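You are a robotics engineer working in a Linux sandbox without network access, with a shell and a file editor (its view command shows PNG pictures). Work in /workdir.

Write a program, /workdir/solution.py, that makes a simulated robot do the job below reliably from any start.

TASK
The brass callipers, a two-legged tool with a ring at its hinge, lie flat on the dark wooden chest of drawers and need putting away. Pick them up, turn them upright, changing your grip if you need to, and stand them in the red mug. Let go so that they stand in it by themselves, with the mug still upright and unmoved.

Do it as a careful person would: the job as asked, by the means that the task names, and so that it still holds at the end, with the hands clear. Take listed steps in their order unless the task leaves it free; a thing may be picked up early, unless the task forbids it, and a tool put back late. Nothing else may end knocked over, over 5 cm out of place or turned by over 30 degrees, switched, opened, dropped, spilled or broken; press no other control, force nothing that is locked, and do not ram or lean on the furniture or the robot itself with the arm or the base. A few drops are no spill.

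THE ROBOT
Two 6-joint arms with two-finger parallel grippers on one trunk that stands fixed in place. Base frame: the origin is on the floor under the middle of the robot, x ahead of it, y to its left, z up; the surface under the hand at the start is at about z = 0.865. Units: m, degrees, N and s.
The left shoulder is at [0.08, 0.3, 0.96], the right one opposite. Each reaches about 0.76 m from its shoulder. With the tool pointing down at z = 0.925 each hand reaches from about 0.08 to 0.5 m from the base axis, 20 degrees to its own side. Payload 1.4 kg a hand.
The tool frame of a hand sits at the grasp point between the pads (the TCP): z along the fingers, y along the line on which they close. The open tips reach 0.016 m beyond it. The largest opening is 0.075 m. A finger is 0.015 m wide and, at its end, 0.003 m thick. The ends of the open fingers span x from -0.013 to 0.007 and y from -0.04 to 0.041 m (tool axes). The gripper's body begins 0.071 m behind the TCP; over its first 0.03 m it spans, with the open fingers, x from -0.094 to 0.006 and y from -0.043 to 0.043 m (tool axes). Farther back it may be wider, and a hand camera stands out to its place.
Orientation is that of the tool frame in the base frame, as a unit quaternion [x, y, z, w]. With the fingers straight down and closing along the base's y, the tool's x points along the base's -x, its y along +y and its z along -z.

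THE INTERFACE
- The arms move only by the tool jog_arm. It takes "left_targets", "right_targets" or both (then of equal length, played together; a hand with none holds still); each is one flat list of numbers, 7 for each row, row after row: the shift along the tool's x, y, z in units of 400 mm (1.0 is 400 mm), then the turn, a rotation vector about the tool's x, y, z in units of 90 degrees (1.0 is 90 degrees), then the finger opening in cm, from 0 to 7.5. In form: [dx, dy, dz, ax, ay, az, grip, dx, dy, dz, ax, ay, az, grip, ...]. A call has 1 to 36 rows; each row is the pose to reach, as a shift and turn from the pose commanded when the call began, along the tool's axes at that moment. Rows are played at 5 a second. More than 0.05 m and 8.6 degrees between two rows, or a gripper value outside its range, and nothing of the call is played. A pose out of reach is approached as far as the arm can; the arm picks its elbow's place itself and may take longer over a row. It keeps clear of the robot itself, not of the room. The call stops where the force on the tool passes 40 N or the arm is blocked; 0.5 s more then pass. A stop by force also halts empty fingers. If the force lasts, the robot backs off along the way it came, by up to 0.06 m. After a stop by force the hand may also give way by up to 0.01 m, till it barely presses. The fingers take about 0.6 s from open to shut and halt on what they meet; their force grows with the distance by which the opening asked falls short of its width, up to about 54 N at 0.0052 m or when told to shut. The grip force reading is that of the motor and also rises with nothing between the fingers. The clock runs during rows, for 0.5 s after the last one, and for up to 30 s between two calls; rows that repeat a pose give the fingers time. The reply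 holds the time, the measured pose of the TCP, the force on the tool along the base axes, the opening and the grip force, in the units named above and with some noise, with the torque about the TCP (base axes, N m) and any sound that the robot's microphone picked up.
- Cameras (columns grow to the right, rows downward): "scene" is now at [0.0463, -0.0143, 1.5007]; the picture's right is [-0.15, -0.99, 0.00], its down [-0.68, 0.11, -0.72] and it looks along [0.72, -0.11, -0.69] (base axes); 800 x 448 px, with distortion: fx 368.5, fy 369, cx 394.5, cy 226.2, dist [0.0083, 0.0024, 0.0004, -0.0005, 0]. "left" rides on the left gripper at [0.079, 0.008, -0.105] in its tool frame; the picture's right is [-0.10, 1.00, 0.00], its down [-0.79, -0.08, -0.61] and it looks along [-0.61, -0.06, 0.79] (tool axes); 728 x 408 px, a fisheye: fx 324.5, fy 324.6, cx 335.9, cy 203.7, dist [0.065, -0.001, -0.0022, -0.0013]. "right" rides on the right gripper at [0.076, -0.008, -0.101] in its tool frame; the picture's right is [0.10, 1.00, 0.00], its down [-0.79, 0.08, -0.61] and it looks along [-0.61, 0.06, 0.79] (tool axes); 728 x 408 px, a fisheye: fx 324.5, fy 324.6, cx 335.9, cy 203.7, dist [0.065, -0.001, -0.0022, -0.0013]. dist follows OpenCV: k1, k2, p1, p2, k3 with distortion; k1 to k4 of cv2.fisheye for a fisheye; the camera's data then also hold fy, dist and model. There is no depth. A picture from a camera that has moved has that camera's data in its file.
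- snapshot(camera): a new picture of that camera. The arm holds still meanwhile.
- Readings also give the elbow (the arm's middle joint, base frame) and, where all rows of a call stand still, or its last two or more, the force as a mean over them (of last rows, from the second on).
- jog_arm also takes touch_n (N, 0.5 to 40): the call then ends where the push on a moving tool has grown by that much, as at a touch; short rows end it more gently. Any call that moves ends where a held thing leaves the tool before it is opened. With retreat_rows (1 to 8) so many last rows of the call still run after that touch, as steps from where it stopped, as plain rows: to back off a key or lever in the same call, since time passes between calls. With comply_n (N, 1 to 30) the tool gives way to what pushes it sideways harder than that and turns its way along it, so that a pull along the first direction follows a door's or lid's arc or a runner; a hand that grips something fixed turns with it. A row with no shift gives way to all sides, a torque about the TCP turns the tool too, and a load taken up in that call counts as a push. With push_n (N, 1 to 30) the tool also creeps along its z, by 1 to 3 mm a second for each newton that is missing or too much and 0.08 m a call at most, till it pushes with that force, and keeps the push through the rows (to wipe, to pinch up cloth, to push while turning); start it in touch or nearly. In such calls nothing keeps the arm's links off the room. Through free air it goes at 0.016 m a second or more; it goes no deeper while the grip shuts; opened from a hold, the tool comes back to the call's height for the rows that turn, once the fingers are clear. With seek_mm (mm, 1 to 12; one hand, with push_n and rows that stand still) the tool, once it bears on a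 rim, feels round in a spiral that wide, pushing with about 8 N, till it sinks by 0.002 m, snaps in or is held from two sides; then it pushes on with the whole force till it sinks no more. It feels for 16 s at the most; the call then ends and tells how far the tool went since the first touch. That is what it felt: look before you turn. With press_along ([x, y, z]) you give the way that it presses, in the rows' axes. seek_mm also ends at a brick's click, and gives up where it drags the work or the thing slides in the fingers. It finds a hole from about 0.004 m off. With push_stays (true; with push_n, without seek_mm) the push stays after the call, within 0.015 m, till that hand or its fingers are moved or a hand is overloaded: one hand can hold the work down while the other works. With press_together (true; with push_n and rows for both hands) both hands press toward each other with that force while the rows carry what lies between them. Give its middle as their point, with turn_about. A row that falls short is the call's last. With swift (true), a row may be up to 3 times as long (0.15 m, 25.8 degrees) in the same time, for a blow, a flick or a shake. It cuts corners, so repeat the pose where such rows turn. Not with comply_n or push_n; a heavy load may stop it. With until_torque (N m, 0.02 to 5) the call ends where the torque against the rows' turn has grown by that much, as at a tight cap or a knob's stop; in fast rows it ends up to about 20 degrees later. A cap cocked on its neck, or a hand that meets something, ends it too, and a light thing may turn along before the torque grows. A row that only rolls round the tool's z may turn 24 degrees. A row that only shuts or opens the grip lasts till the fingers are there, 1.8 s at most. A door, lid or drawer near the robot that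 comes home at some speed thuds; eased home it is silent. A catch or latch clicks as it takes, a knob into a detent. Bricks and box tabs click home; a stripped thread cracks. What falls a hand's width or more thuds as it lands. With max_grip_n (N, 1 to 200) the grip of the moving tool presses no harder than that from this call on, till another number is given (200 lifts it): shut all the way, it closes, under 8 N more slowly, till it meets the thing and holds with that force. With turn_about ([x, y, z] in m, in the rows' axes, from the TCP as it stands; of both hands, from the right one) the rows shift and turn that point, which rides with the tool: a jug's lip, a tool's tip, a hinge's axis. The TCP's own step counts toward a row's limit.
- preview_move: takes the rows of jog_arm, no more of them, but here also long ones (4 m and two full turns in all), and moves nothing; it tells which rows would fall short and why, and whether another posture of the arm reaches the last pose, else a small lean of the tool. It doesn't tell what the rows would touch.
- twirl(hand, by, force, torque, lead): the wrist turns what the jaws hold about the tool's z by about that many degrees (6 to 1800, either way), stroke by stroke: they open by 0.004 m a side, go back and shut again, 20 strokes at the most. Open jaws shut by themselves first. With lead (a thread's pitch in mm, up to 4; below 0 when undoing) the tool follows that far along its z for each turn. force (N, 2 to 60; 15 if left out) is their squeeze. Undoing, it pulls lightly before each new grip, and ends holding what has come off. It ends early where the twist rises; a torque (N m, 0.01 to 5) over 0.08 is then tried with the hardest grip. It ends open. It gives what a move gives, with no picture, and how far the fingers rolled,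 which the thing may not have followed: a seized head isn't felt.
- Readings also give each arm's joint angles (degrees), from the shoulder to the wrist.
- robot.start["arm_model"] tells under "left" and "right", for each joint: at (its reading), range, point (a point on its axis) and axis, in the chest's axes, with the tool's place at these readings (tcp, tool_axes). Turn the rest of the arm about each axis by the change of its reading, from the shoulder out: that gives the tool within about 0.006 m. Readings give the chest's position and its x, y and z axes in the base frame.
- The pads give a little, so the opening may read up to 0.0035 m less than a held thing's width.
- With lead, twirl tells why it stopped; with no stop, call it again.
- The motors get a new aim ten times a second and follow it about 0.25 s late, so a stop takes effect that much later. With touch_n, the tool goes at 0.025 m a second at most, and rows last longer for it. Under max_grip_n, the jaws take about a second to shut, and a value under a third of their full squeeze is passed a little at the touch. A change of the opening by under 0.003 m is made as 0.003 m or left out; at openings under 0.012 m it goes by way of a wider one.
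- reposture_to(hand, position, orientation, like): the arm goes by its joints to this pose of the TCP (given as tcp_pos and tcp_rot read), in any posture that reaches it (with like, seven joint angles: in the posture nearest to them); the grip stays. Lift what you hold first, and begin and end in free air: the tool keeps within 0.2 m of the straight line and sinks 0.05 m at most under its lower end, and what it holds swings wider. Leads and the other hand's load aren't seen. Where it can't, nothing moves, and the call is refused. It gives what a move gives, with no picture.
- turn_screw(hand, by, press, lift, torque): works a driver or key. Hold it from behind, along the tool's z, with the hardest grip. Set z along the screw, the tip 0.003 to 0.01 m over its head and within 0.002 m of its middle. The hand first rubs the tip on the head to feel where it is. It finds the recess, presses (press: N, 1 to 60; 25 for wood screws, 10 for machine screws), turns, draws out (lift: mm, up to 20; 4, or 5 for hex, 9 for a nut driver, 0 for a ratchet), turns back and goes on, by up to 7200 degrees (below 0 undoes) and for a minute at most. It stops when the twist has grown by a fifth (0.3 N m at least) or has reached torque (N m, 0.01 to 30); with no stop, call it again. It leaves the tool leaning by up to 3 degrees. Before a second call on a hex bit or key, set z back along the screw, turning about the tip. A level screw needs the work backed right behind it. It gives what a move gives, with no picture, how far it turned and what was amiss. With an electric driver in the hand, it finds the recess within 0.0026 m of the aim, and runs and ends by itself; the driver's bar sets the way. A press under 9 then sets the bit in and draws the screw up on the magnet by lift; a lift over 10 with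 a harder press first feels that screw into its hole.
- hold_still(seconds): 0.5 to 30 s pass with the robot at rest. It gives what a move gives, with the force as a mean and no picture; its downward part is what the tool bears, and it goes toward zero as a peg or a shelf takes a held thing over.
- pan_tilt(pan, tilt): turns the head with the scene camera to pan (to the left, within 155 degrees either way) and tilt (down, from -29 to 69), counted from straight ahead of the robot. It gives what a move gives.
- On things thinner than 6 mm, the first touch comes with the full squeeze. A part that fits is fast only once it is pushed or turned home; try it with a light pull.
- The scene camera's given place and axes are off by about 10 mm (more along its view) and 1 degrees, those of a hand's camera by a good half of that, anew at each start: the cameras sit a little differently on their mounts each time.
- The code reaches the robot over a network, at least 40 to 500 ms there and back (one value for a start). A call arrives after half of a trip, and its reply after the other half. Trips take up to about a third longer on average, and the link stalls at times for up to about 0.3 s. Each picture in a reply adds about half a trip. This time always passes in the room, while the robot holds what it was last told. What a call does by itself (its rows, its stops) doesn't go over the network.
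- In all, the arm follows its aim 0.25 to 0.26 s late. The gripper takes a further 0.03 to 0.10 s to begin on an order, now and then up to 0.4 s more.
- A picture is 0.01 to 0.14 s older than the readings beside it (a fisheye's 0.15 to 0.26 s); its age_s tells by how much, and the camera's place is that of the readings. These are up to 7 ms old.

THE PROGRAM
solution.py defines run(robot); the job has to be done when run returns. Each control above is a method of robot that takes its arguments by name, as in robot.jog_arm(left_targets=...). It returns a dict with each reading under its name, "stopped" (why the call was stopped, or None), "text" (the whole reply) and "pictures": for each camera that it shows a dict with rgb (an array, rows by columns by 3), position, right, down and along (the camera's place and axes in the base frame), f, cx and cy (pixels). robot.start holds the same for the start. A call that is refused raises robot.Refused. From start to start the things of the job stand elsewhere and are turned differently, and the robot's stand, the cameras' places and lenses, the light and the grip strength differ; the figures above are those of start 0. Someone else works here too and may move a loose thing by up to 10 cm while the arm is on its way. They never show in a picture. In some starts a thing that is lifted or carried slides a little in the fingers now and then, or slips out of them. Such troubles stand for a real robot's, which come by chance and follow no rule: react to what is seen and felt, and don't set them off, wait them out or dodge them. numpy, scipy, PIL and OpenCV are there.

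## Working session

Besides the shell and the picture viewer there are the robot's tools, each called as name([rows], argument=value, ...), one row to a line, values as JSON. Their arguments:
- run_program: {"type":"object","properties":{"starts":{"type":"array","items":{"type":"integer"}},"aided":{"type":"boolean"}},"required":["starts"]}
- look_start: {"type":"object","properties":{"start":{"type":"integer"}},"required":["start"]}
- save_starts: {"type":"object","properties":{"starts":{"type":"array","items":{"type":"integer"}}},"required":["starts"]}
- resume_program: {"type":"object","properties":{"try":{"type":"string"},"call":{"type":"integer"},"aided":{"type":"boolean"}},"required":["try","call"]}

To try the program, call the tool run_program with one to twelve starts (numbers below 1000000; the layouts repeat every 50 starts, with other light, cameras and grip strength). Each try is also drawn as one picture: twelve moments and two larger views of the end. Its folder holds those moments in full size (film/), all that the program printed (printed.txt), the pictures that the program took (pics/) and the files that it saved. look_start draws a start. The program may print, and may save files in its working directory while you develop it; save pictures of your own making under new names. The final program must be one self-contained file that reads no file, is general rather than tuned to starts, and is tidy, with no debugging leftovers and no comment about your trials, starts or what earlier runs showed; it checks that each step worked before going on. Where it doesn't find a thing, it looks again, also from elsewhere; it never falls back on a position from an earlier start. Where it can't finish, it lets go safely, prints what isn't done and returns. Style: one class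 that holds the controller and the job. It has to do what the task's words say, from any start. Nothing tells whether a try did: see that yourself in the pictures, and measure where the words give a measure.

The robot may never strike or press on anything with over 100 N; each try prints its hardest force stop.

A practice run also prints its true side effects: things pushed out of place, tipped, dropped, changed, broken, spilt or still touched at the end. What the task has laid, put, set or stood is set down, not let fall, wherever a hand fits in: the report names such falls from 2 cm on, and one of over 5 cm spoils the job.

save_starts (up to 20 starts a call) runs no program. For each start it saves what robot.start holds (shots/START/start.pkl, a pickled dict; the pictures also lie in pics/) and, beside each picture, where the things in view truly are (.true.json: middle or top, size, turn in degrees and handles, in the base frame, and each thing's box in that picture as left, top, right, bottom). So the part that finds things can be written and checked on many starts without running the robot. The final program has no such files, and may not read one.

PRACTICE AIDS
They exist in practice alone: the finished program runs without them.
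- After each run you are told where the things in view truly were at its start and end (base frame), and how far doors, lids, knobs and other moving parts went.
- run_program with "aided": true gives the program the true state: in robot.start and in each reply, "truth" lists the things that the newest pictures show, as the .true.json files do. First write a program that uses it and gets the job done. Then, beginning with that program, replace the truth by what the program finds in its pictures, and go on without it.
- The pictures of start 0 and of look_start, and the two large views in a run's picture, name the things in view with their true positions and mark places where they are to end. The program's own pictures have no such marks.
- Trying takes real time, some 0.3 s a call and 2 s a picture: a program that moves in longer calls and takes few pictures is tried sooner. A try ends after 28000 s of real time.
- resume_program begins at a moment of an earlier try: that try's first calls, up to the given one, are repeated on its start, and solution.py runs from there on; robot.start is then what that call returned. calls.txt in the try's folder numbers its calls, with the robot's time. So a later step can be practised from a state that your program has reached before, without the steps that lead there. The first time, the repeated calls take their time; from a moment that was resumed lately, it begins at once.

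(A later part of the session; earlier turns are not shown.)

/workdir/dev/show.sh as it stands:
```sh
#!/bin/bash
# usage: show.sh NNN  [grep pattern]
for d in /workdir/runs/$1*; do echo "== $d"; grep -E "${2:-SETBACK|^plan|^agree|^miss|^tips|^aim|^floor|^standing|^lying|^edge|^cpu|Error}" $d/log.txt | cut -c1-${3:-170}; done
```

run_program(starts=[4,7,0,1,2,5], aided=true)

```text
start 4: the program ran to its end; ended at 147 s after 110 calls; force stops 0; side effects: none; picture: runs/015_start4/film.png
truly, at the start (base frame, m): brass map callipers middle [0.623, -0.02, 0.872], turned -90.0 degrees; red mug top [0.487, 0.204, 0.872], turned -129.0 degrees; magnifying glass middle [0.54, -0.22, 0.874], turned -90.0 degrees; wax tin middle [0.53, -0.42, 0.876], turned -90.0 degrees; mug middle [0.476, 0.19, 0.912], turned -129.0 degrees; plan chest paper drawer middle [0.578, -0.19, 0.754], slid to 0.0 (shut 0.0, open 0.344); duster middle [0.53, -0.55, 0.88]; polishing pad middle [0.68, -0.42, 0.88]; plan chest prints drawer middle [0.578, -0.19, 0.632], slid to 0.0 (shut 0.0, open 0.344); book middle [0.652, 0.403, 0.9], turned -90.0 degrees; book middle [0.656, 0.432, 0.901], turned -90.0 degrees; book middle [0.662, 0.493, 0.911], turned -90.0 degrees; book middle [0.68, 0.463, 0.918], turned -90.0 degrees; wax drawer middle [0.776, -0.3, 1.071], slid to -0.0 (shut 0.0, open 0.104); book middle [0.657, 0.547, 0.893], turned -90.0 degrees; plan chest railways drawer middle [0.578, -0.19, 0.51], slid to 0.0 (shut 0.0, open 0.344)
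truly, at the end (base frame, m): brass map callipers middle [0.511, 0.216, 0.956], turned -64.0 degrees; red mug top [0.487, 0.204, 0.872], turned -129.0 degrees; mug middle [0.476, 0.19, 0.912], turned -129.0 degrees; wax tin middle [0.53, -0.42, 0.876], turned -90.0 degrees; magnifying glass middle [0.54, -0.22, 0.874], turned -90.0 degrees; duster middle [0.53, -0.55, 0.88]; book middle [0.652, 0.403, 0.9], turned -90.0 degrees; book middle [0.656, 0.432, 0.901], turned -90.0 degrees; plan chest paper drawer middle [0.578, -0.19, 0.754], slid to 0.0 (shut 0.0, open 0.344); book middle [0.662, 0.493, 0.911], turned -90.0 degrees; book middle [0.68, 0.463, 0.918], turned -90.0 degrees; polishing pad middle [0.68, -0.42, 0.88]
truly, parts that move: plan chest paper drawer slides from 0 (shut) to 344 (open) mm: 0 at the start, 0 to 0 on the way, 0 at the end; plan chest prints drawer slides from 0 (shut) to 344 (open) mm: 0 at the start, 0 to 0 on the way, 0 at the end; wax drawer slides from 0 (shut) to 104 (open) mm: -0 at the start, -0 to -0 on the way, -0 at the end; plan chest railways drawer slides from 0 (shut) to 344 (open) mm: 0 at the start, 0 to 0 on the way, 0 at the end; thread drawer slides from 0 (shut) to 104 (open) mm: 0 at the start, 0 to 0 on the way, 0 at the end; cord drawer slides from 0 (shut) to 104 (open) mm: -0 at the start, -0 to -0 on the way, -0 at the end; screws drawer slides from 0 (shut) to 104 (open) mm: 0 at the start, 0 to 0 on the way, 0 at the end; corners drawer slides from 0 (shut) to 104 (open) mm: -0 at the start, -0 to -0 on the way, -0 at the end
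Setback: the callipers have been moved
The callipers stand in the mug.

start 7: the program ran to its end; ended at 183 s after 116 calls; force stops 0; side effects: none; picture: runs/015_start7/film.png
truly, at the start (base frame, m): brass map callipers middle [0.573, -0.02, 0.872], turned -90.0 degrees; red mug top [0.53, 0.099, 0.872], turned -7.0 degrees; magnifying glass middle [0.49, -0.22, 0.874], turned -90.0 degrees; wax tin middle [0.48, -0.42, 0.876], turned -90.0 degrees; plan chest paper drawer middle [0.528, -0.19, 0.754], slid to 0.0 (shut 0.0, open 0.344); duster middle [0.48, -0.55, 0.88]; polishing pad middle [0.63, -0.42, 0.88]; mug middle [0.548, 0.097, 0.912], turned -7.0 degrees; plan chest prints drawer middle [0.528, -0.19, 0.632], slid to 0.0 (shut 0.0, open 0.344); book middle [0.602, 0.403, 0.9], turned -90.0 degrees; book middle [0.606, 0.432, 0.901], turned -90.0 degrees; book middle [0.612, 0.493, 0.911], turned -90.0 degrees; book middle [0.63, 0.463, 0.918], turned -90.0 degrees; wax drawer middle [0.726, -0.3, 1.071], slid to -0.0 (shut 0.0, open 0.104); book middle [0.607, 0.547, 0.893], turned -90.0 degrees; book middle [0.635, 0.519, 0.914], turned -90.0 degrees
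truly, at the end (base frame, m): brass map callipers middle [0.533, 0.126, 0.956], turned -6.0 degrees; red mug top [0.53, 0.099, 0.872], turned -7.0 degrees; wax tin middle [0.48, -0.42, 0.876], turned -90.0 degrees; magnifying glass middle [0.49, -0.22, 0.874], turned -90.0 degrees; duster middle [0.48, -0.55, 0.88]; book middle [0.602, 0.403, 0.9], turned -90.0 degrees; book middle [0.606, 0.432, 0.901], turned -90.0 degrees; book middle [0.612, 0.493, 0.911], turned -90.0 degrees; mug middle [0.548, 0.097, 0.912], turned -7.0 degrees; book middle [0.63, 0.463, 0.918], turned -90.0 degrees; polishing pad middle [0.63, -0.42, 0.88]; plan chest paper drawer middle [0.528, -0.19, 0.754], slid to 0.0 (shut 0.0, open 0.344); book middle [0.607, 0.547, 0.893], turned -90.0 degrees; book middle [0.635, 0.519, 0.914], turned -90.0 degrees; book middle [0.61, 0.573, 0.891], turned -90.0 degrees; book middle [0.625, 0.591, 0.911], turned -90.0 degrees
truly, parts that move: plan chest paper drawer slides from 0 (shut) to 344 (open) mm: 0 at the start, 0 to 0 on the way, 0 at the end; plan chest prints drawer slides from 0 (shut) to 344 (open) mm: 0 at the start, 0 to 0 on the way, 0 at the end; wax drawer slides from 0 (shut) to 104 (open) mm: -0 at the start, -0 to -0 on the way, -0 at the end; cord drawer slides from 0 (shut) to 104 (open) mm: -0 at the start, -0 to -0 on the way, -0 at the end; thread drawer slides from 0 (shut) to 104 (open) mm: 0 at the start, 0 to 0 on the way, 0 at the end; corners drawer slides from 0 (shut) to 104 (open) mm: -0 at the start, -0 to -0 on the way, -0 at the end; chalk drawer slides from 0 (shut) to 104 (open) mm: -0 at the start, -0 to -0 on the way, -0 at the end; plan chest railways drawer slides from 0 (shut) to 344 (open) mm: 0 at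 the start, 0 to 0 on the way, 0 at the end
The callipers stand in the mug.

start 0: the program ran to its end; ended at 177 s after 115 calls; force stops 0; side effects: none; picture: runs/015_start0/film.png
truly, at the start (base frame, m): brass map callipers middle [0.523, -0.02, 0.872], turned -90.0 degrees; red mug top [0.493, 0.105, 0.872], turned -166.0 degrees; magnifying glass middle [0.44, -0.22, 0.874], turned -90.0 degrees; wax tin middle [0.43, -0.42, 0.876], turned -90.0 degrees; plan chest paper drawer middle [0.478, -0.19, 0.754], slid to 0.0 (shut 0.0, open 0.344); mug middle [0.476, 0.101, 0.912], turned -166.0 degrees; book middle [0.552, 0.403, 0.9], turned -90.0 degrees; duster middle [0.43, -0.55, 0.88]; book middle [0.556, 0.432, 0.901], turned -90.0 degrees; polishing pad middle [0.58, -0.42, 0.88]; book middle [0.58, 0.463, 0.918], turned -90.0 degrees; book middle [0.562, 0.493, 0.911], turned -90.0 degrees; plan chest prints drawer middle [0.478, -0.19, 0.632], slid to 0.0 (shut 0.0, open 0.344); book middle [0.557, 0.547, 0.893], turned -90.0 degrees; book middle [0.585, 0.519, 0.914], turned -90.0 degrees; book middle [0.56, 0.573, 0.891], turned -90.0 degrees
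truly, at the end (base frame, m): brass map callipers middle [0.497, 0.131, 0.956], turned -9.0 degrees; red mug top [0.493, 0.105, 0.872], turned -166.0 degrees; wax tin middle [0.43, -0.42, 0.876], turned -90.0 degrees; magnifying glass middle [0.44, -0.22, 0.874], turned -90.0 degrees; duster middle [0.43, -0.55, 0.88]; book middle [0.552, 0.403, 0.9], turned -90.0 degrees; book middle [0.556, 0.432, 0.901], turned -90.0 degrees; book middle [0.562, 0.493, 0.911], turned -90.0 degrees; book middle [0.58, 0.463, 0.918], turned -90.0 degrees; polishing pad middle [0.58, -0.42, 0.88]; mug middle [0.476, 0.101, 0.912], turned -166.0 degrees; plan chest paper drawer middle [0.478, -0.19, 0.754], slid to 0.0 (shut 0.0, open 0.344); book middle [0.557, 0.547, 0.893], turned -90.0 degrees; book middle [0.585, 0.519, 0.914], turned -90.0 degrees; book middle [0.56, 0.573, 0.891], turned -90.0 degrees; book middle [0.575, 0.591, 0.911], turned -90.0 degrees
truly, parts that move: plan chest paper drawer slides from 0 (shut) to 344 (open) mm: 0 at the start, 0 to 0 on the way, 0 at the end; plan chest prints drawer slides from 0 (shut) to 344 (open) mm: 0 at the start, 0 to 0 on the way, 0 at the end; thread drawer slides from 0 (shut) to 104 (open) mm: 0 at the start, 0 to 0 on the way, 0 at the end; corners drawer slides from 0 (shut) to 104 (open) mm: -0 at the start, -0 to -0 on the way, -0 at the end; wax drawer slides from 0 (shut) to 104 (open) mm: -0 at the start, -0 to -0 on the way, -0 at the end; plan chest railways drawer slides from 0 (shut) to 344 (open) mm: 0 at the start, 0 to 0 on the way, 0 at the end; screws drawer slides from 0 (shut) to 104 (open) mm: 0 at the start, 0 to 0 on the way, 0 at the end; chalk drawer slides from 0 (shut) to 104 (open) mm: -0 at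 the start, -0 to -0 on the way, -0 at the end
Setback: the callipers are not where they were seen
The callipers stand in the mug.

start 1: the program ran to its end; ended at 104 s after 85 calls; force stops 0; side effects: none; picture: runs/015_start1/film.png
truly, at the start (base frame, m): brass map callipers middle [0.573, -0.12, 0.872], turned -90.0 degrees; red mug top [0.442, 0.122, 0.872], turned -179.0 degrees; magnifying glass middle [0.49, -0.32, 0.874], turned -90.0 degrees; mug middle [0.424, 0.122, 0.912], turned -179.0 degrees; plan chest paper drawer middle [0.528, -0.29, 0.754], slid to 0.0 (shut 0.0, open 0.344); book middle [0.602, 0.303, 0.9], turned -90.0 degrees; book middle [0.606, 0.332, 0.901], turned -90.0 degrees; wax tin middle [0.48, -0.52, 0.876], turned -90.0 degrees; book middle [0.612, 0.393, 0.911], turned -90.0 degrees; book middle [0.63, 0.363, 0.918], turned -90.0 degrees; book middle [0.607, 0.447, 0.893], turned -90.0 degrees; book middle [0.635, 0.419, 0.914], turned -90.0 degrees; book middle [0.61, 0.473, 0.891], turned -90.0 degrees; plan chest prints drawer middle [0.528, -0.29, 0.632], slid to 0.0 (shut 0.0, open 0.344); book middle [0.625, 0.491, 0.911], turned -90.0 degrees; book middle [0.613, 0.507, 0.901], turned -90.0 degrees
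truly, at the end (base frame, m): brass map callipers middle [0.446, 0.148, 0.956], turned -9.0 degrees; red mug top [0.442, 0.122, 0.872], turned -179.0 degrees; magnifying glass middle [0.49, -0.32, 0.874], turned -90.0 degrees; wax tin middle [0.48, -0.52, 0.876], turned -90.0 degrees; mug middle [0.424, 0.122, 0.912], turned -179.0 degrees; book middle [0.602, 0.303, 0.9], turned -90.0 degrees; book middle [0.606, 0.332, 0.901], turned -90.0 degrees; plan chest paper drawer middle [0.528, -0.29, 0.754], slid to 0.0 (shut 0.0, open 0.344); book middle [0.612, 0.393, 0.911], turned -90.0 degrees; book middle [0.607, 0.447, 0.893], turned -90.0 degrees; book middle [0.63, 0.363, 0.918], turned -90.0 degrees; duster middle [0.48, -0.65, 0.88]; book middle [0.61, 0.473, 0.891], turned -90.0 degrees; book middle [0.635, 0.419, 0.914], turned -90.0 degrees; book middle [0.613, 0.507, 0.901], turned -90.0 degrees; book middle [0.625, 0.491, 0.911], turned -90.0 degrees
truly, parts that move: plan chest paper drawer slides from 0 (shut) to 344 (open) mm: 0 at the start, 0 to 0 on the way, 0 at the end; plan chest prints drawer slides from 0 (shut) to 344 (open) mm: 0 at the start, 0 to 0 on the way, 0 at the end; thread drawer slides from 0 (shut) to 104 (open) mm: 0 at the start, 0 to 0 on the way, 0 at the end; wax drawer slides from 0 (shut) to 104 (open) mm: -0 at the start, -0 to -0 on the way, -0 at the end; corners drawer slides from 0 (shut) to 104 (open) mm: -0 at the start, -0 to -0 on the way, -0 at the end; chalk drawer slides from 0 (shut) to 104 (open) mm: -0 at the start, -0 to -0 on the way, -0 at the end; screws drawer slides from 0 (shut) to 104 (open) mm: 0 at the start, 0 to 0 on the way, 0 at the end; bands drawer slides from 0 (shut) to 104 (open) mm: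 -0 at the start, -0 to -0 on the way, -0 at the end
The callipers stand in the mug.

start 2: the program ran to its end; ended at 144 s after 89 calls; force stops 0; side effects: none; picture: runs/015_start2/film.png
truly, at the start (base frame, m): brass map callipers middle [0.573, -0.12, 0.872], turned -90.0 degrees; red mug top [0.504, -0.022, 0.872], turned -7.0 degrees; magnifying glass middle [0.49, -0.32, 0.874], turned -90.0 degrees; plan chest paper drawer middle [0.528, -0.29, 0.754], slid to 0.0 (shut 0.0, open 0.344); book middle [0.602, 0.303, 0.9], turned -90.0 degrees; book middle [0.606, 0.332, 0.901], turned -90.0 degrees; wax tin middle [0.48, -0.52, 0.876], turned -90.0 degrees; book middle [0.612, 0.393, 0.911], turned -90.0 degrees; book middle [0.63, 0.363, 0.918], turned -90.0 degrees; book middle [0.607, 0.447, 0.893], turned -90.0 degrees; book middle [0.635, 0.419, 0.914], turned -90.0 degrees; book middle [0.61, 0.473, 0.891], turned -90.0 degrees; plan chest prints drawer middle [0.528, -0.29, 0.632], slid to 0.0 (shut 0.0, open 0.344); book middle [0.625, 0.491, 0.911], turned -90.0 degrees; mug middle [0.522, -0.024, 0.912], turned -7.0 degrees; book middle [0.613, 0.507, 0.901], turned -90.0 degrees
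truly, at the end (base frame, m): brass map callipers middle [0.515, 0.002, 0.956], turned -24.0 degrees; red mug top [0.504, -0.022, 0.872], turned -7.0 degrees; magnifying glass middle [0.49, -0.32, 0.874], turned -90.0 degrees; wax tin middle [0.48, -0.52, 0.876], turned -90.0 degrees; book middle [0.602, 0.303, 0.9], turned -90.0 degrees; book middle [0.606, 0.332, 0.901], turned -90.0 degrees; plan chest paper drawer middle [0.528, -0.29, 0.754], slid to 0.0 (shut 0.0, open 0.344); book middle [0.612, 0.393, 0.911], turned -90.0 degrees; book middle [0.607, 0.447, 0.893], turned -90.0 degrees; book middle [0.63, 0.363, 0.918], turned -90.0 degrees; duster middle [0.48, -0.65, 0.88]; book middle [0.61, 0.473, 0.891], turned -90.0 degrees; book middle [0.635, 0.419, 0.914], turned -90.0 degrees; book middle [0.613, 0.507, 0.901], turned -90.0 degrees; book middle [0.625, 0.491, 0.911], turned -90.0 degrees; book middle [0.608, 0.534, 0.904], turned -90.0 degrees
truly, parts that move: plan chest paper drawer slides from 0 (shut) to 344 (open) mm: 0 at the start, 0 to 0 on the way, 0 at the end; plan chest prints drawer slides from 0 (shut) to 344 (open) mm: 0 at the start, 0 to 0 on the way, 0 at the end; thread drawer slides from 0 (shut) to 104 (open) mm: 0 at the start, 0 to 0 on the way, 0 at the end; wax drawer slides from 0 (shut) to 104 (open) mm: -0 at the start, -0 to -0 on the way, -0 at the end; corners drawer slides from 0 (shut) to 104 (open) mm: -0 at the start, -0 to -0 on the way, -0 at the end; chalk drawer slides from 0 (shut) to 104 (open) mm: -0 at the start, -0 to -0 on the way, -0 at the end; plan chest railways drawer slides from 0 (shut) to 344 (open) mm: 0 at the start, 0 to 0 on the way, 0 at the end; screws drawer slides from 0 (shut) to 104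 (open) mm: 0 at the start, 0 to 0 on the way, 0 at the end
The callipers stand in the mug.

start 5: the program ran to its end; ended at 120 s after 85 calls; force stops 0; side effects: none; picture: runs/015_start5/film.png
truly, at the start (base frame, m): brass map callipers middle [0.573, -0.07, 0.872], turned -90.0 degrees; red mug top [0.518, 0.141, 0.872], turned -156.0 degrees; magnifying glass middle [0.49, -0.27, 0.874], turned -90.0 degrees; wax tin middle [0.48, -0.47, 0.876], turned -90.0 degrees; plan chest paper drawer middle [0.528, -0.24, 0.754], slid to 0.0 (shut 0.0, open 0.344); mug middle [0.502, 0.134, 0.912], turned -156.0 degrees; book middle [0.602, 0.353, 0.9], turned -90.0 degrees; book middle [0.606, 0.382, 0.901], turned -90.0 degrees; book middle [0.612, 0.443, 0.911], turned -90.0 degrees; book middle [0.63, 0.413, 0.918], turned -90.0 degrees; polishing pad middle [0.63, -0.47, 0.88]; book middle [0.607, 0.497, 0.893], turned -90.0 degrees; plan chest prints drawer middle [0.528, -0.24, 0.632], slid to 0.0 (shut 0.0, open 0.344); book middle [0.635, 0.469, 0.914], turned -90.0 degrees; book middle [0.61, 0.523, 0.891], turned -90.0 degrees; duster middle [0.48, -0.6, 0.88]
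truly, at the end (base frame, m): brass map callipers middle [0.522, 0.167, 0.956], turned -9.0 degrees; red mug top [0.518, 0.141, 0.872], turned -155.0 degrees; magnifying glass middle [0.49, -0.27, 0.874], turned -90.0 degrees; wax tin middle [0.48, -0.47, 0.876], turned -90.0 degrees; mug middle [0.502, 0.133, 0.912], turned -155.0 degrees; duster middle [0.48, -0.6, 0.88]; book middle [0.602, 0.353, 0.9], turned -90.0 degrees; book middle [0.606, 0.382, 0.901], turned -90.0 degrees; book middle [0.612, 0.443, 0.911], turned -90.0 degrees; plan chest paper drawer middle [0.528, -0.24, 0.754], slid to 0.0 (shut 0.0, open 0.344); book middle [0.63, 0.413, 0.918], turned -90.0 degrees; book middle [0.607, 0.497, 0.893], turned -90.0 degrees; book middle [0.61, 0.523, 0.891], turned -90.0 degrees; book middle [0.635, 0.469, 0.914], turned -90.0 degrees; polishing pad middle [0.63, -0.47, 0.88]; book middle [0.613, 0.557, 0.901], turned -90.0 degrees
truly, parts that move: plan chest paper drawer slides from 0 (shut) to 344 (open) mm: 0 at the start, 0 to 0 on the way, 0 at the end; plan chest prints drawer slides from 0 (shut) to 344 (open) mm: 0 at the start, 0 to 0 on the way, 0 at the end; wax drawer slides from 0 (shut) to 104 (open) mm: -0 at the start, -0 to -0 on the way, -0 at the end; thread drawer slides from 0 (shut) to 104 (open) mm: 0 at the start, 0 to 0 on the way, 0 at the end; corners drawer slides from 0 (shut) to 104 (open) mm: -0 at the start, -0 to -0 on the way, -0 at the end; chalk drawer slides from 0 (shut) to 104 (open) mm: -0 at the start, -0 to -0 on the way, -0 at the end; plan chest railways drawer slides from 0 (shut) to 344 (open) mm: 0 at the start, 0 to 0 on the way, 0 at the end; screws drawer slides from 0 (shut) to 104 (open) mm: 0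 at the start, 0 to 0 on the way, 0 at the end
The callipers stand in the mug.
```

```bash
cd /workdir; dev/show.sh 015 "SETBACK|TROUBLE|^agree|^miss|^aim|^floor|^standing|^cpu|Error|^inspect" 110 | grep -vE "^standing 0.[01]"
```

```text
== /workdir/runs/015_start0
inspect 0.820 [0.5746, -0.0189, 0.8721] [-0.1, -2.5, -0.8] 0.958
agree [11.1, -0.9, 0.0]mm -0.836
inspect 0.760 [0.4806, -0.0818, 0.8676] [-0.5574, 0.5517, -0.3795] 0.977
agree [-9.0, 0.7, -0.0]mm -0.382
SETBACK the callipers are not where they were seen
inspect 0.840 [0.4748, 0.0061, 0.8667] [-0.4105, 1.5214, -0.2961] 0.915
agree [1.7, 2.0, -0.0]mm -0.294
inspect 0.830 [0.4578, -0.043, 0.8658] [-1.0, 1.7, -0.5] 0.983
agree [-1.6, -1.0, -0.0]mm -0.511
miss [4.1, 0.8, 0.0]mm
miss [2.1, 0.3, -0.5]mm
aim [2.3, 3.3, 47.3]mm error [1.4, 3.2, -0.1]mm lean [0.0501, 0.1938, 0.9798]
aim [1.9, 2.3, 27.5]mm error [0.4, 4.0, -0.0]mm lean [0.0518, 0.1946, 0.9795]
floor 0.002
standing 0.591 (120, 12, 0, -0.010)
cpu 39.944
== /workdir/runs/015_start1
standing 0.232 (136, 33, 30, -0.010)
inspect 0.630 [0.6167, -0.1225, 0.8713] [0.8, -1.9, -3.1] 0.936
agree [32.4, -1.6, 0.0]mm -3.133
inspect 0.630 [0.6167, -0.1225, 0.8713] [0.3, -2.0, -3.2] 0.933
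agree [32.4, -1.6, 0.0]mm -3.233
standing 0.239 (128, 33, 30, -0.010)
inspect 0.680 [0.522, -0.1857, 0.8698] [1.8, 0.8, -3.8] 0.968
agree [-3.7, 2.2, 0.0]mm -3.819
miss [-0.7, 2.8, -0.2]mm
aim [7.3, -8.1, 47.6]mm error [8.8, 8.1, -0.1]mm lean [0.0378, 0.1964, 0.9798]
aim [2.6, 2.1, 11.1]mm error [9.9, 9.1, -0.1]mm lean [0.0611, 0.2155, 0.9746]
floor 0.010
standing 0.438 (64, 27, 90, -0.010)
cpu 19.901
== /workdir/runs/015_start2
inspect 0.750 [0.6114, -0.126, 0.8639] [-0.6177, 0.2113, 0.2169] 0.977
agree [4.3, -9.7, -0.0]mm 0.216
inspect 0.640 [0.5134, -0.1738, 0.8635] [0.4, 2.5, -0.3] 0.963
agree [2.8, 1.9, -0.0]mm -0.315
miss [7.5, 0.9, -0.2]mm
miss [2.1, 1.7, 0.1]mm
aim [-8.4, 1.1, 48.8]mm error [-2.7, -6.7, 0.1]mm lean [0.0891, 0.1752, 0.9805]
aim [-0.9, 0.5, 24.9]mm error [-3.2, -6.6, 0.1]mm lean [0.0892, 0.1773, 0.9801]
floor -0.007
standing 0.630 (40, 33, 90, -0.010)
cpu 15.365
== /workdir/runs/015_start4
standing 0.257 (144, 33, 30, -0.010)
inspect 0.680 [0.6653, -0.0219, 0.8741] [-0.3, -2.2, 0.5] 0.956
agree [13.4, 2.0, 0.0]mm 0.542
standing 0.208 (144, 33, 30, -0.010)
inspect 0.470 [0.5289, -0.0365, 0.8585] [-2.8, 1.9, 3.1] 0.995
agree [33.1, 78.8, -0.0]mm 3.101
SETBACK the callipers have been moved
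inspect 0.650 [0.5294, -0.0379, 0.8628] [-3.5, 1.4, 0.5] 0.991
agree [0.5, 5.7, -0.0]mm 0.533
standing 0.207 (144, 33, 30, -0.010)
inspect 0.680 [0.493, -0.0976, 0.8628] [-3.4, 1.0, 1.1] 0.991
agree [-0.3, -0.2, -0.0]mm 1.120
miss [8.2, 0.2, -0.5]mm
miss [-0.1, 0.6, 0.9]mm
aim [5.6, 1.1, 47.4]mm error [6.4, 4.4, -0.1]mm lean [0.1811, 0.0867, 0.9796]
aim [2.9, -3.2, 6.1]mm error [6.7, 3.8, -0.1]mm lean [0.1981, 0.1127, 0.9737]
floor 0.004
standing 0.385 (24, 3, 0, -0.010)
cpu 17.537
== /workdir/runs/015_start5
standing 0.292 (8, 12, 90, -0.010)
inspect 0.820 [0.6293, -0.0629, 0.87] [-0.5, -2.3, 0.5] 0.947
agree [17.6, -0.3, -0.0]mm 0.476
inspect 0.810 [0.6217, -0.0633, 0.8746] [-0.6, -2.9, 0.3] 0.899
agree [10.0, -0.6, 0.0]mm 0.327
standing 0.299 (8, 12, 90, -0.010)
inspect 0.780 [0.4977, -0.1107, 0.8717] [0.6452, 0.5714, 0.3925] 0.992
agree [-5.3, -0.5, 0.0]mm 0.396
miss [-1.8, 1.1, -0.5]mm
aim [9.0, -1.4, 48.9]mm error [3.9, 11.2, -0.1]mm lean [0.0427, 0.1907, 0.9807]
aim [5.1, 4.6, 8.9]mm error [1.9, 12.5, -0.2]mm lean [0.0653, 0.2044, 0.9767]
aim [0.6, 1.5, 15.1]mm error [1.4, 12.9, -0.2]mm lean [0.067, 0.2043, 0.9766]
floor 0.012
standing 0.613 (128, 21, 0, 0.010)
cpu 32.547
== /workdir/runs/015_start7
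inspect 0.720 [0.6168, -0.0326, 0.859] [0.1052, 1.2129, 0.9493] 0.900
agree [-31.8, -27.5, -0.0]mm 0.951
inspect 0.720 [0.616, -0.033, 0.8592] [-0.1363, 1.3852, 0.7423] 0.922
agree [-32.6, -27.8, -0.0]mm 0.741
inspect 0.700 [0.4859, -0.1099, 0.86] [-0.2, 3.5, 1.9] 0.938
agree [4.1, 11.7, -0.0]mm 1.865
inspect 0.690 [0.4801, -0.1002, 0.8614] [-0.6, 3.9, 1.9] 0.972
agree [1.0, -1.8, -0.0]mm 1.895
miss [9.0, -1.6, -1.4]mm
miss [2.6, 0.9, -0.5]mm
aim [3.8, 11.4, 48.1]mm error [-8.4, 5.8, -0.0]mm lean [0.0264, 0.1923, 0.981]
aim [3.2, 3.0, 20.7]mm error [-10.7, 7.1, -0.0]mm lean [0.0341, 0.1979, 0.9796]
floor -0.004
standing 0.560 (120, 12, 0, -0.010)
cpu 50.746
```

View /workdir/runs/015_start5/film.png

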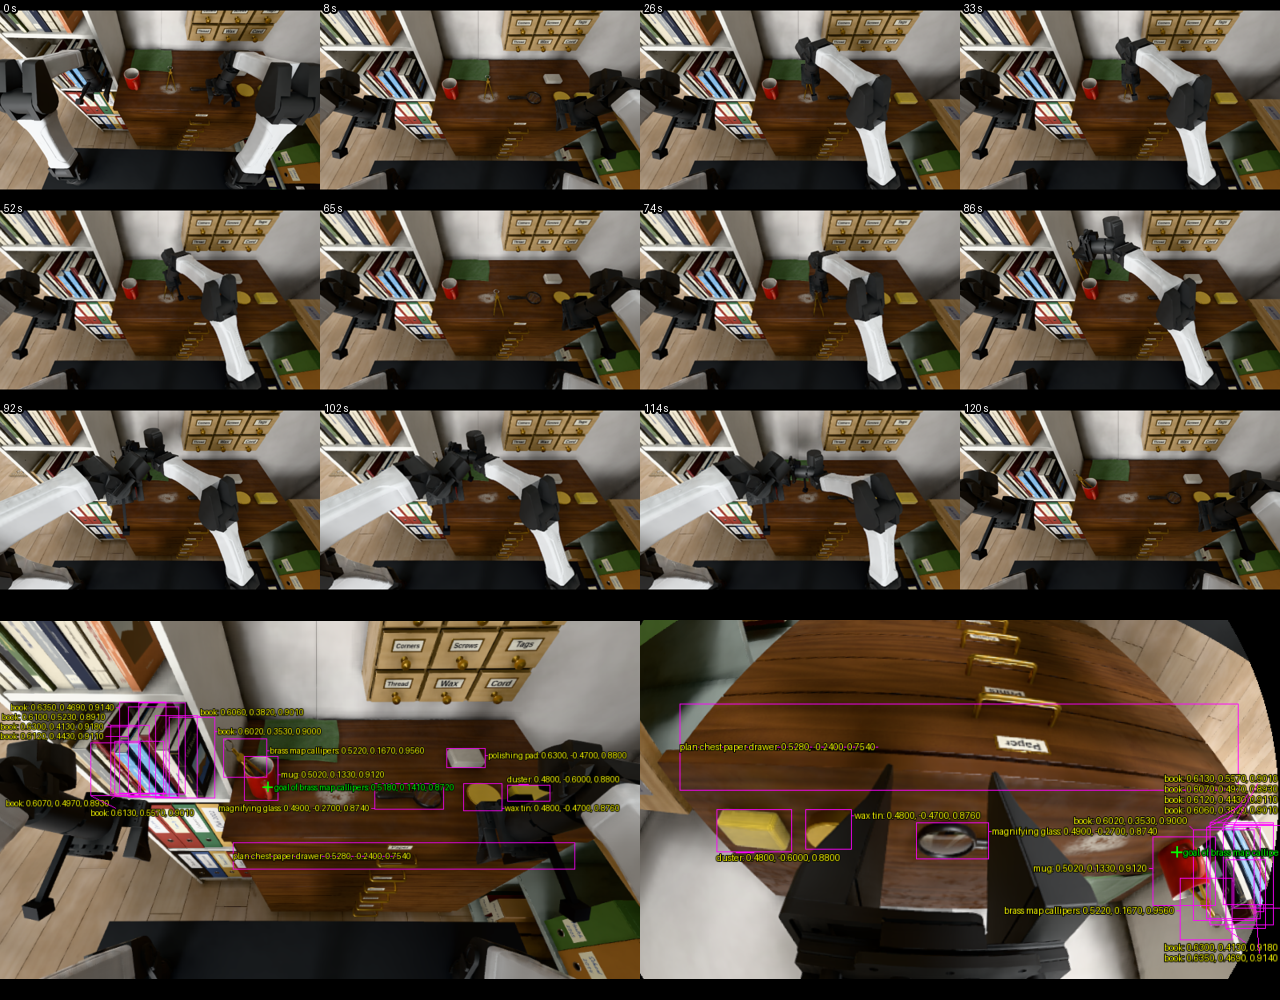

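```bash
cd /workdir; for s in 5 1; do grep -E -A400 "^posts" runs/015_start$s/log.txt | grep -vE "^mug|snap (left|scene)| l at" | cut -c1-120 | tail -42 | head -38; echo; done
```

```text
held scene [-2.7, 8.2, 3.5]mm [2.3, -3.7, 0.2] 0.696
held left [5.6, 7.4, -12.1]mm [0.6, 6.2, 0.6] 0.696
held left [-0.1, 8.2, -10.8]mm [-1.2, 6.4, 1.8] 0.720
aim [9.0, -1.4, 48.9]mm error [3.9, 11.2, -0.1]mm lean [0.0427, 0.1907, 0.9807]
#54 t92 r at 522 163 1093.9 lag 1 2 -14 r2.0 g20.8 
#55 snap right [0.523, 0.168, 1.05] y-11 t14 [0.518, 0.141]
gripped [1.3, 0.3, 1.0]mm [1.3727, 0.0554, 1.0223] 0.473
held left [-0.2, -0.4, -12.5]mm [-1.4, 6.5, 0.4] 0.761
held left [-1.3, -1.5, -8.5]mm [-4.5, -4.5, 2.3] 0.800
aim [5.1, 4.6, 8.9]mm error [1.9, 12.5, -0.2]mm lean [0.0653, 0.2044, 0.9767]
#61 t96 r at 525 157 1100.1 lag -0 3 -19 r2.1 g20.8 
#62 snap right [0.525, 0.163, 1.056] y-11 t14 [0.518, 0.141]
gripped [1.0, 0.3, 0.8]mm [2.8, 0.2, 0.9] 0.475
held scene [1.2, 0.1, -3.1]mm [2.6, -6.5, -0.1] 0.725
held left [0.3, -2.2, -7.5]mm [-4.2, -2.2, 1.4] 0.782
held left [1.3, -1.0, -11.0]mm [-1.3, 6.8, 0.9] 0.765
aim [0.6, 1.5, 15.1]mm error [1.4, 12.9, -0.2]mm lean [0.067, 0.2043, 0.9766]
#68 t101 r at 526 157 1093.9 lag -1 3 -13 r2.1 g20.8 
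#69 t102 r at 527 156 1083.7 lag 0 3 -11 r1.8 g20.8 
#70 t103 r at 527 156 1068.3 lag 0 2 -15 r2.2 g20.8 
#71 snap right [0.527, 0.16, 1.025] y-11 t14 [0.518, 0.141]
gripped [0.8, 0.3, 0.6]mm [2.8, -0.0, 0.9] 0.480
#72 t105 r at 524 156 1046.1 lag -1 1 -9 r1.7 g20.8 
#73 snap right [0.526, 0.159, 1.003] y-11 t14 [0.518, 0.141]
gripped [0.7, -0.1, 0.5]mm [2.7, 0.1, 1.0] 0.473
#74 t106 r at 526 156 1031.2 lag -2 0 4 r0.4 g20.8 
#75 snap right [0.527, 0.16, 0.989] y-11 t13 [0.518, 0.141]
gripped [1.4, 0.2, 1.1]mm [-2.0, -0.7, 1.5] 0.341
#76 t108 r at 526 156 1013.2 lag -2 0 4 r0.5 g20.8 
#77 snap right [0.528, 0.161, 0.971] y-11 t13 [0.518, 0.141]
gripped [-3.7, -0.3, -2.9]mm [5.6, 43.8, -23.8] 0.040
#78 t109 r at 527 156 1008.6 lag -2 1 4 r0.5 g20.8 
#79 t110 r at 527 157 1008.4 lag -1 1 8 r0.2 g20.8 
#80 t111 r at 527 157 1008.7 lag -1 1 4 r0.2 g20.8 
floor 0.012
#81 t112 r at 527 157 1008.7 lag -1 1 4 r0.2 g49.8 
#82 t114 r at 514 80 1012.3 lag 0 3 -8 r1.3 g49.8 
#84 t120 r at 248 -358 988.5 lag -1 2 -1 r0.2 g49.8 

posts (((110, 33), (110, 42), (105, 33)), ((65, 42), (70, 42), (75, 33)))
#51 snap right [0.454, 0.148, 1.091] y-9 t12 [0.442, 0.122]
gripped [1.7, -0.1, 1.3]mm [0.2, -0.4, 2.5] 0.463
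held scene [-1.3, 2.8, 3.1]mm [-0.0255, -0.2132, -0.35] 0.578
held left [4.8, 7.7, -9.6]mm [-1.2, -3.4, -2.4] 0.725
held left [-0.4, 3.4, -7.0]mm [0.112, -0.0434, -0.7431] 0.704
aim [7.3, -8.1, 47.6]mm error [8.8, 8.1, -0.1]mm lean [0.0378, 0.1964, 0.9798]
#57 t78 r at 441 138 1095.1 lag 4 1 -15 r2.9 g20.5 
#58 t79 r at 438 137 1096.7 lag 4 -0 -13 r2.7 g20.5 
#59 snap right [0.444, 0.143, 1.053] y-9 t13 [0.442, 0.122]
gripped [1.8, 0.1, 1.4]mm [0.9, -0.3, 2.3] 0.460
held left [-1.0, -1.1, -6.6]mm [2.5, -5.9, -0.1] 0.736
held left [0.0, 0.2, -5.7]mm [-1.6, -5.6, 0.4] 0.746
aim [2.6, 2.1, 11.1]mm error [9.9, 9.1, -0.1]mm lean [0.0611, 0.2155, 0.9746]
#65 t84 r at 438 136 1090.1 lag 2 1 -8 r2.0 g20.5 
#66 t85 r at 437 135 1082.3 lag -0 1 -4 r1.5 g20.5 
#67 t86 r at 437 134 1082.2 lag -3 1 -4 r1.5 g20.5 
#68 t87 r at 439 133 1080.6 lag -3 1 -5 r1.7 g20.5 
#69 t88 r at 442 135 1078.5 lag -1 1 5 r0.8 g20.5 
#70 snap right [0.446, 0.144, 1.036] y-8 t12 [0.442, 0.122]
gripped [1.4, -0.3, 1.1]mm [1.9, -0.3, 2.4] 0.462
#71 t89 r at 440 135 1062.4 lag -1 2 1 r1.1 g20.5 
#72 snap right [0.445, 0.143, 1.02] y-8 t12 [0.442, 0.122]
gripped [2.0, 0.3, 1.5]mm [1.4, -0.1, 2.3] 0.460
#73 t90 r at 440 135 1036.4 lag -1 2 3 r1.0 g20.5 
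#74 snap right [0.445, 0.143, 0.994] y-8 t12 [0.442, 0.122]
gripped [1.4, -0.3, 1.1]mm [1.3, -0.6, 2.4] 0.405
#75 t92 r at 439 133 1013.5 lag -2 1 2 r1.1 g20.5 
#76 snap right [0.444, 0.142, 0.971] y-8 t12 [0.442, 0.122]
gripped [-1.6, -0.2, -1.2]mm [1.0, 43.5, -16.4] 0.023
#77 t93 r at 439 133 1009.9 lag -2 1 3 r1.1 g20.5 
#78 t94 r at 439 134 1006.9 lag -2 2 4 r0.8 g20.5 
#79 t94 r at 439 134 1007.0 lag -2 2 8 r0.3 g20.5 
#80 t95 r at 439 134 1007.4 lag -2 2 4 r0.2 g20.5 
floor 0.010
#81 t97 r at 439 134 1008.3 lag -2 2 5 r0.4 g49.5 
#82 t98 r at 432 54 1011.8 lag 1 2 -6 r1.2 g49.5 
#84 t104 r at 251 -359 990.0 lag 2 1 0 r0.3 g49.5 
```

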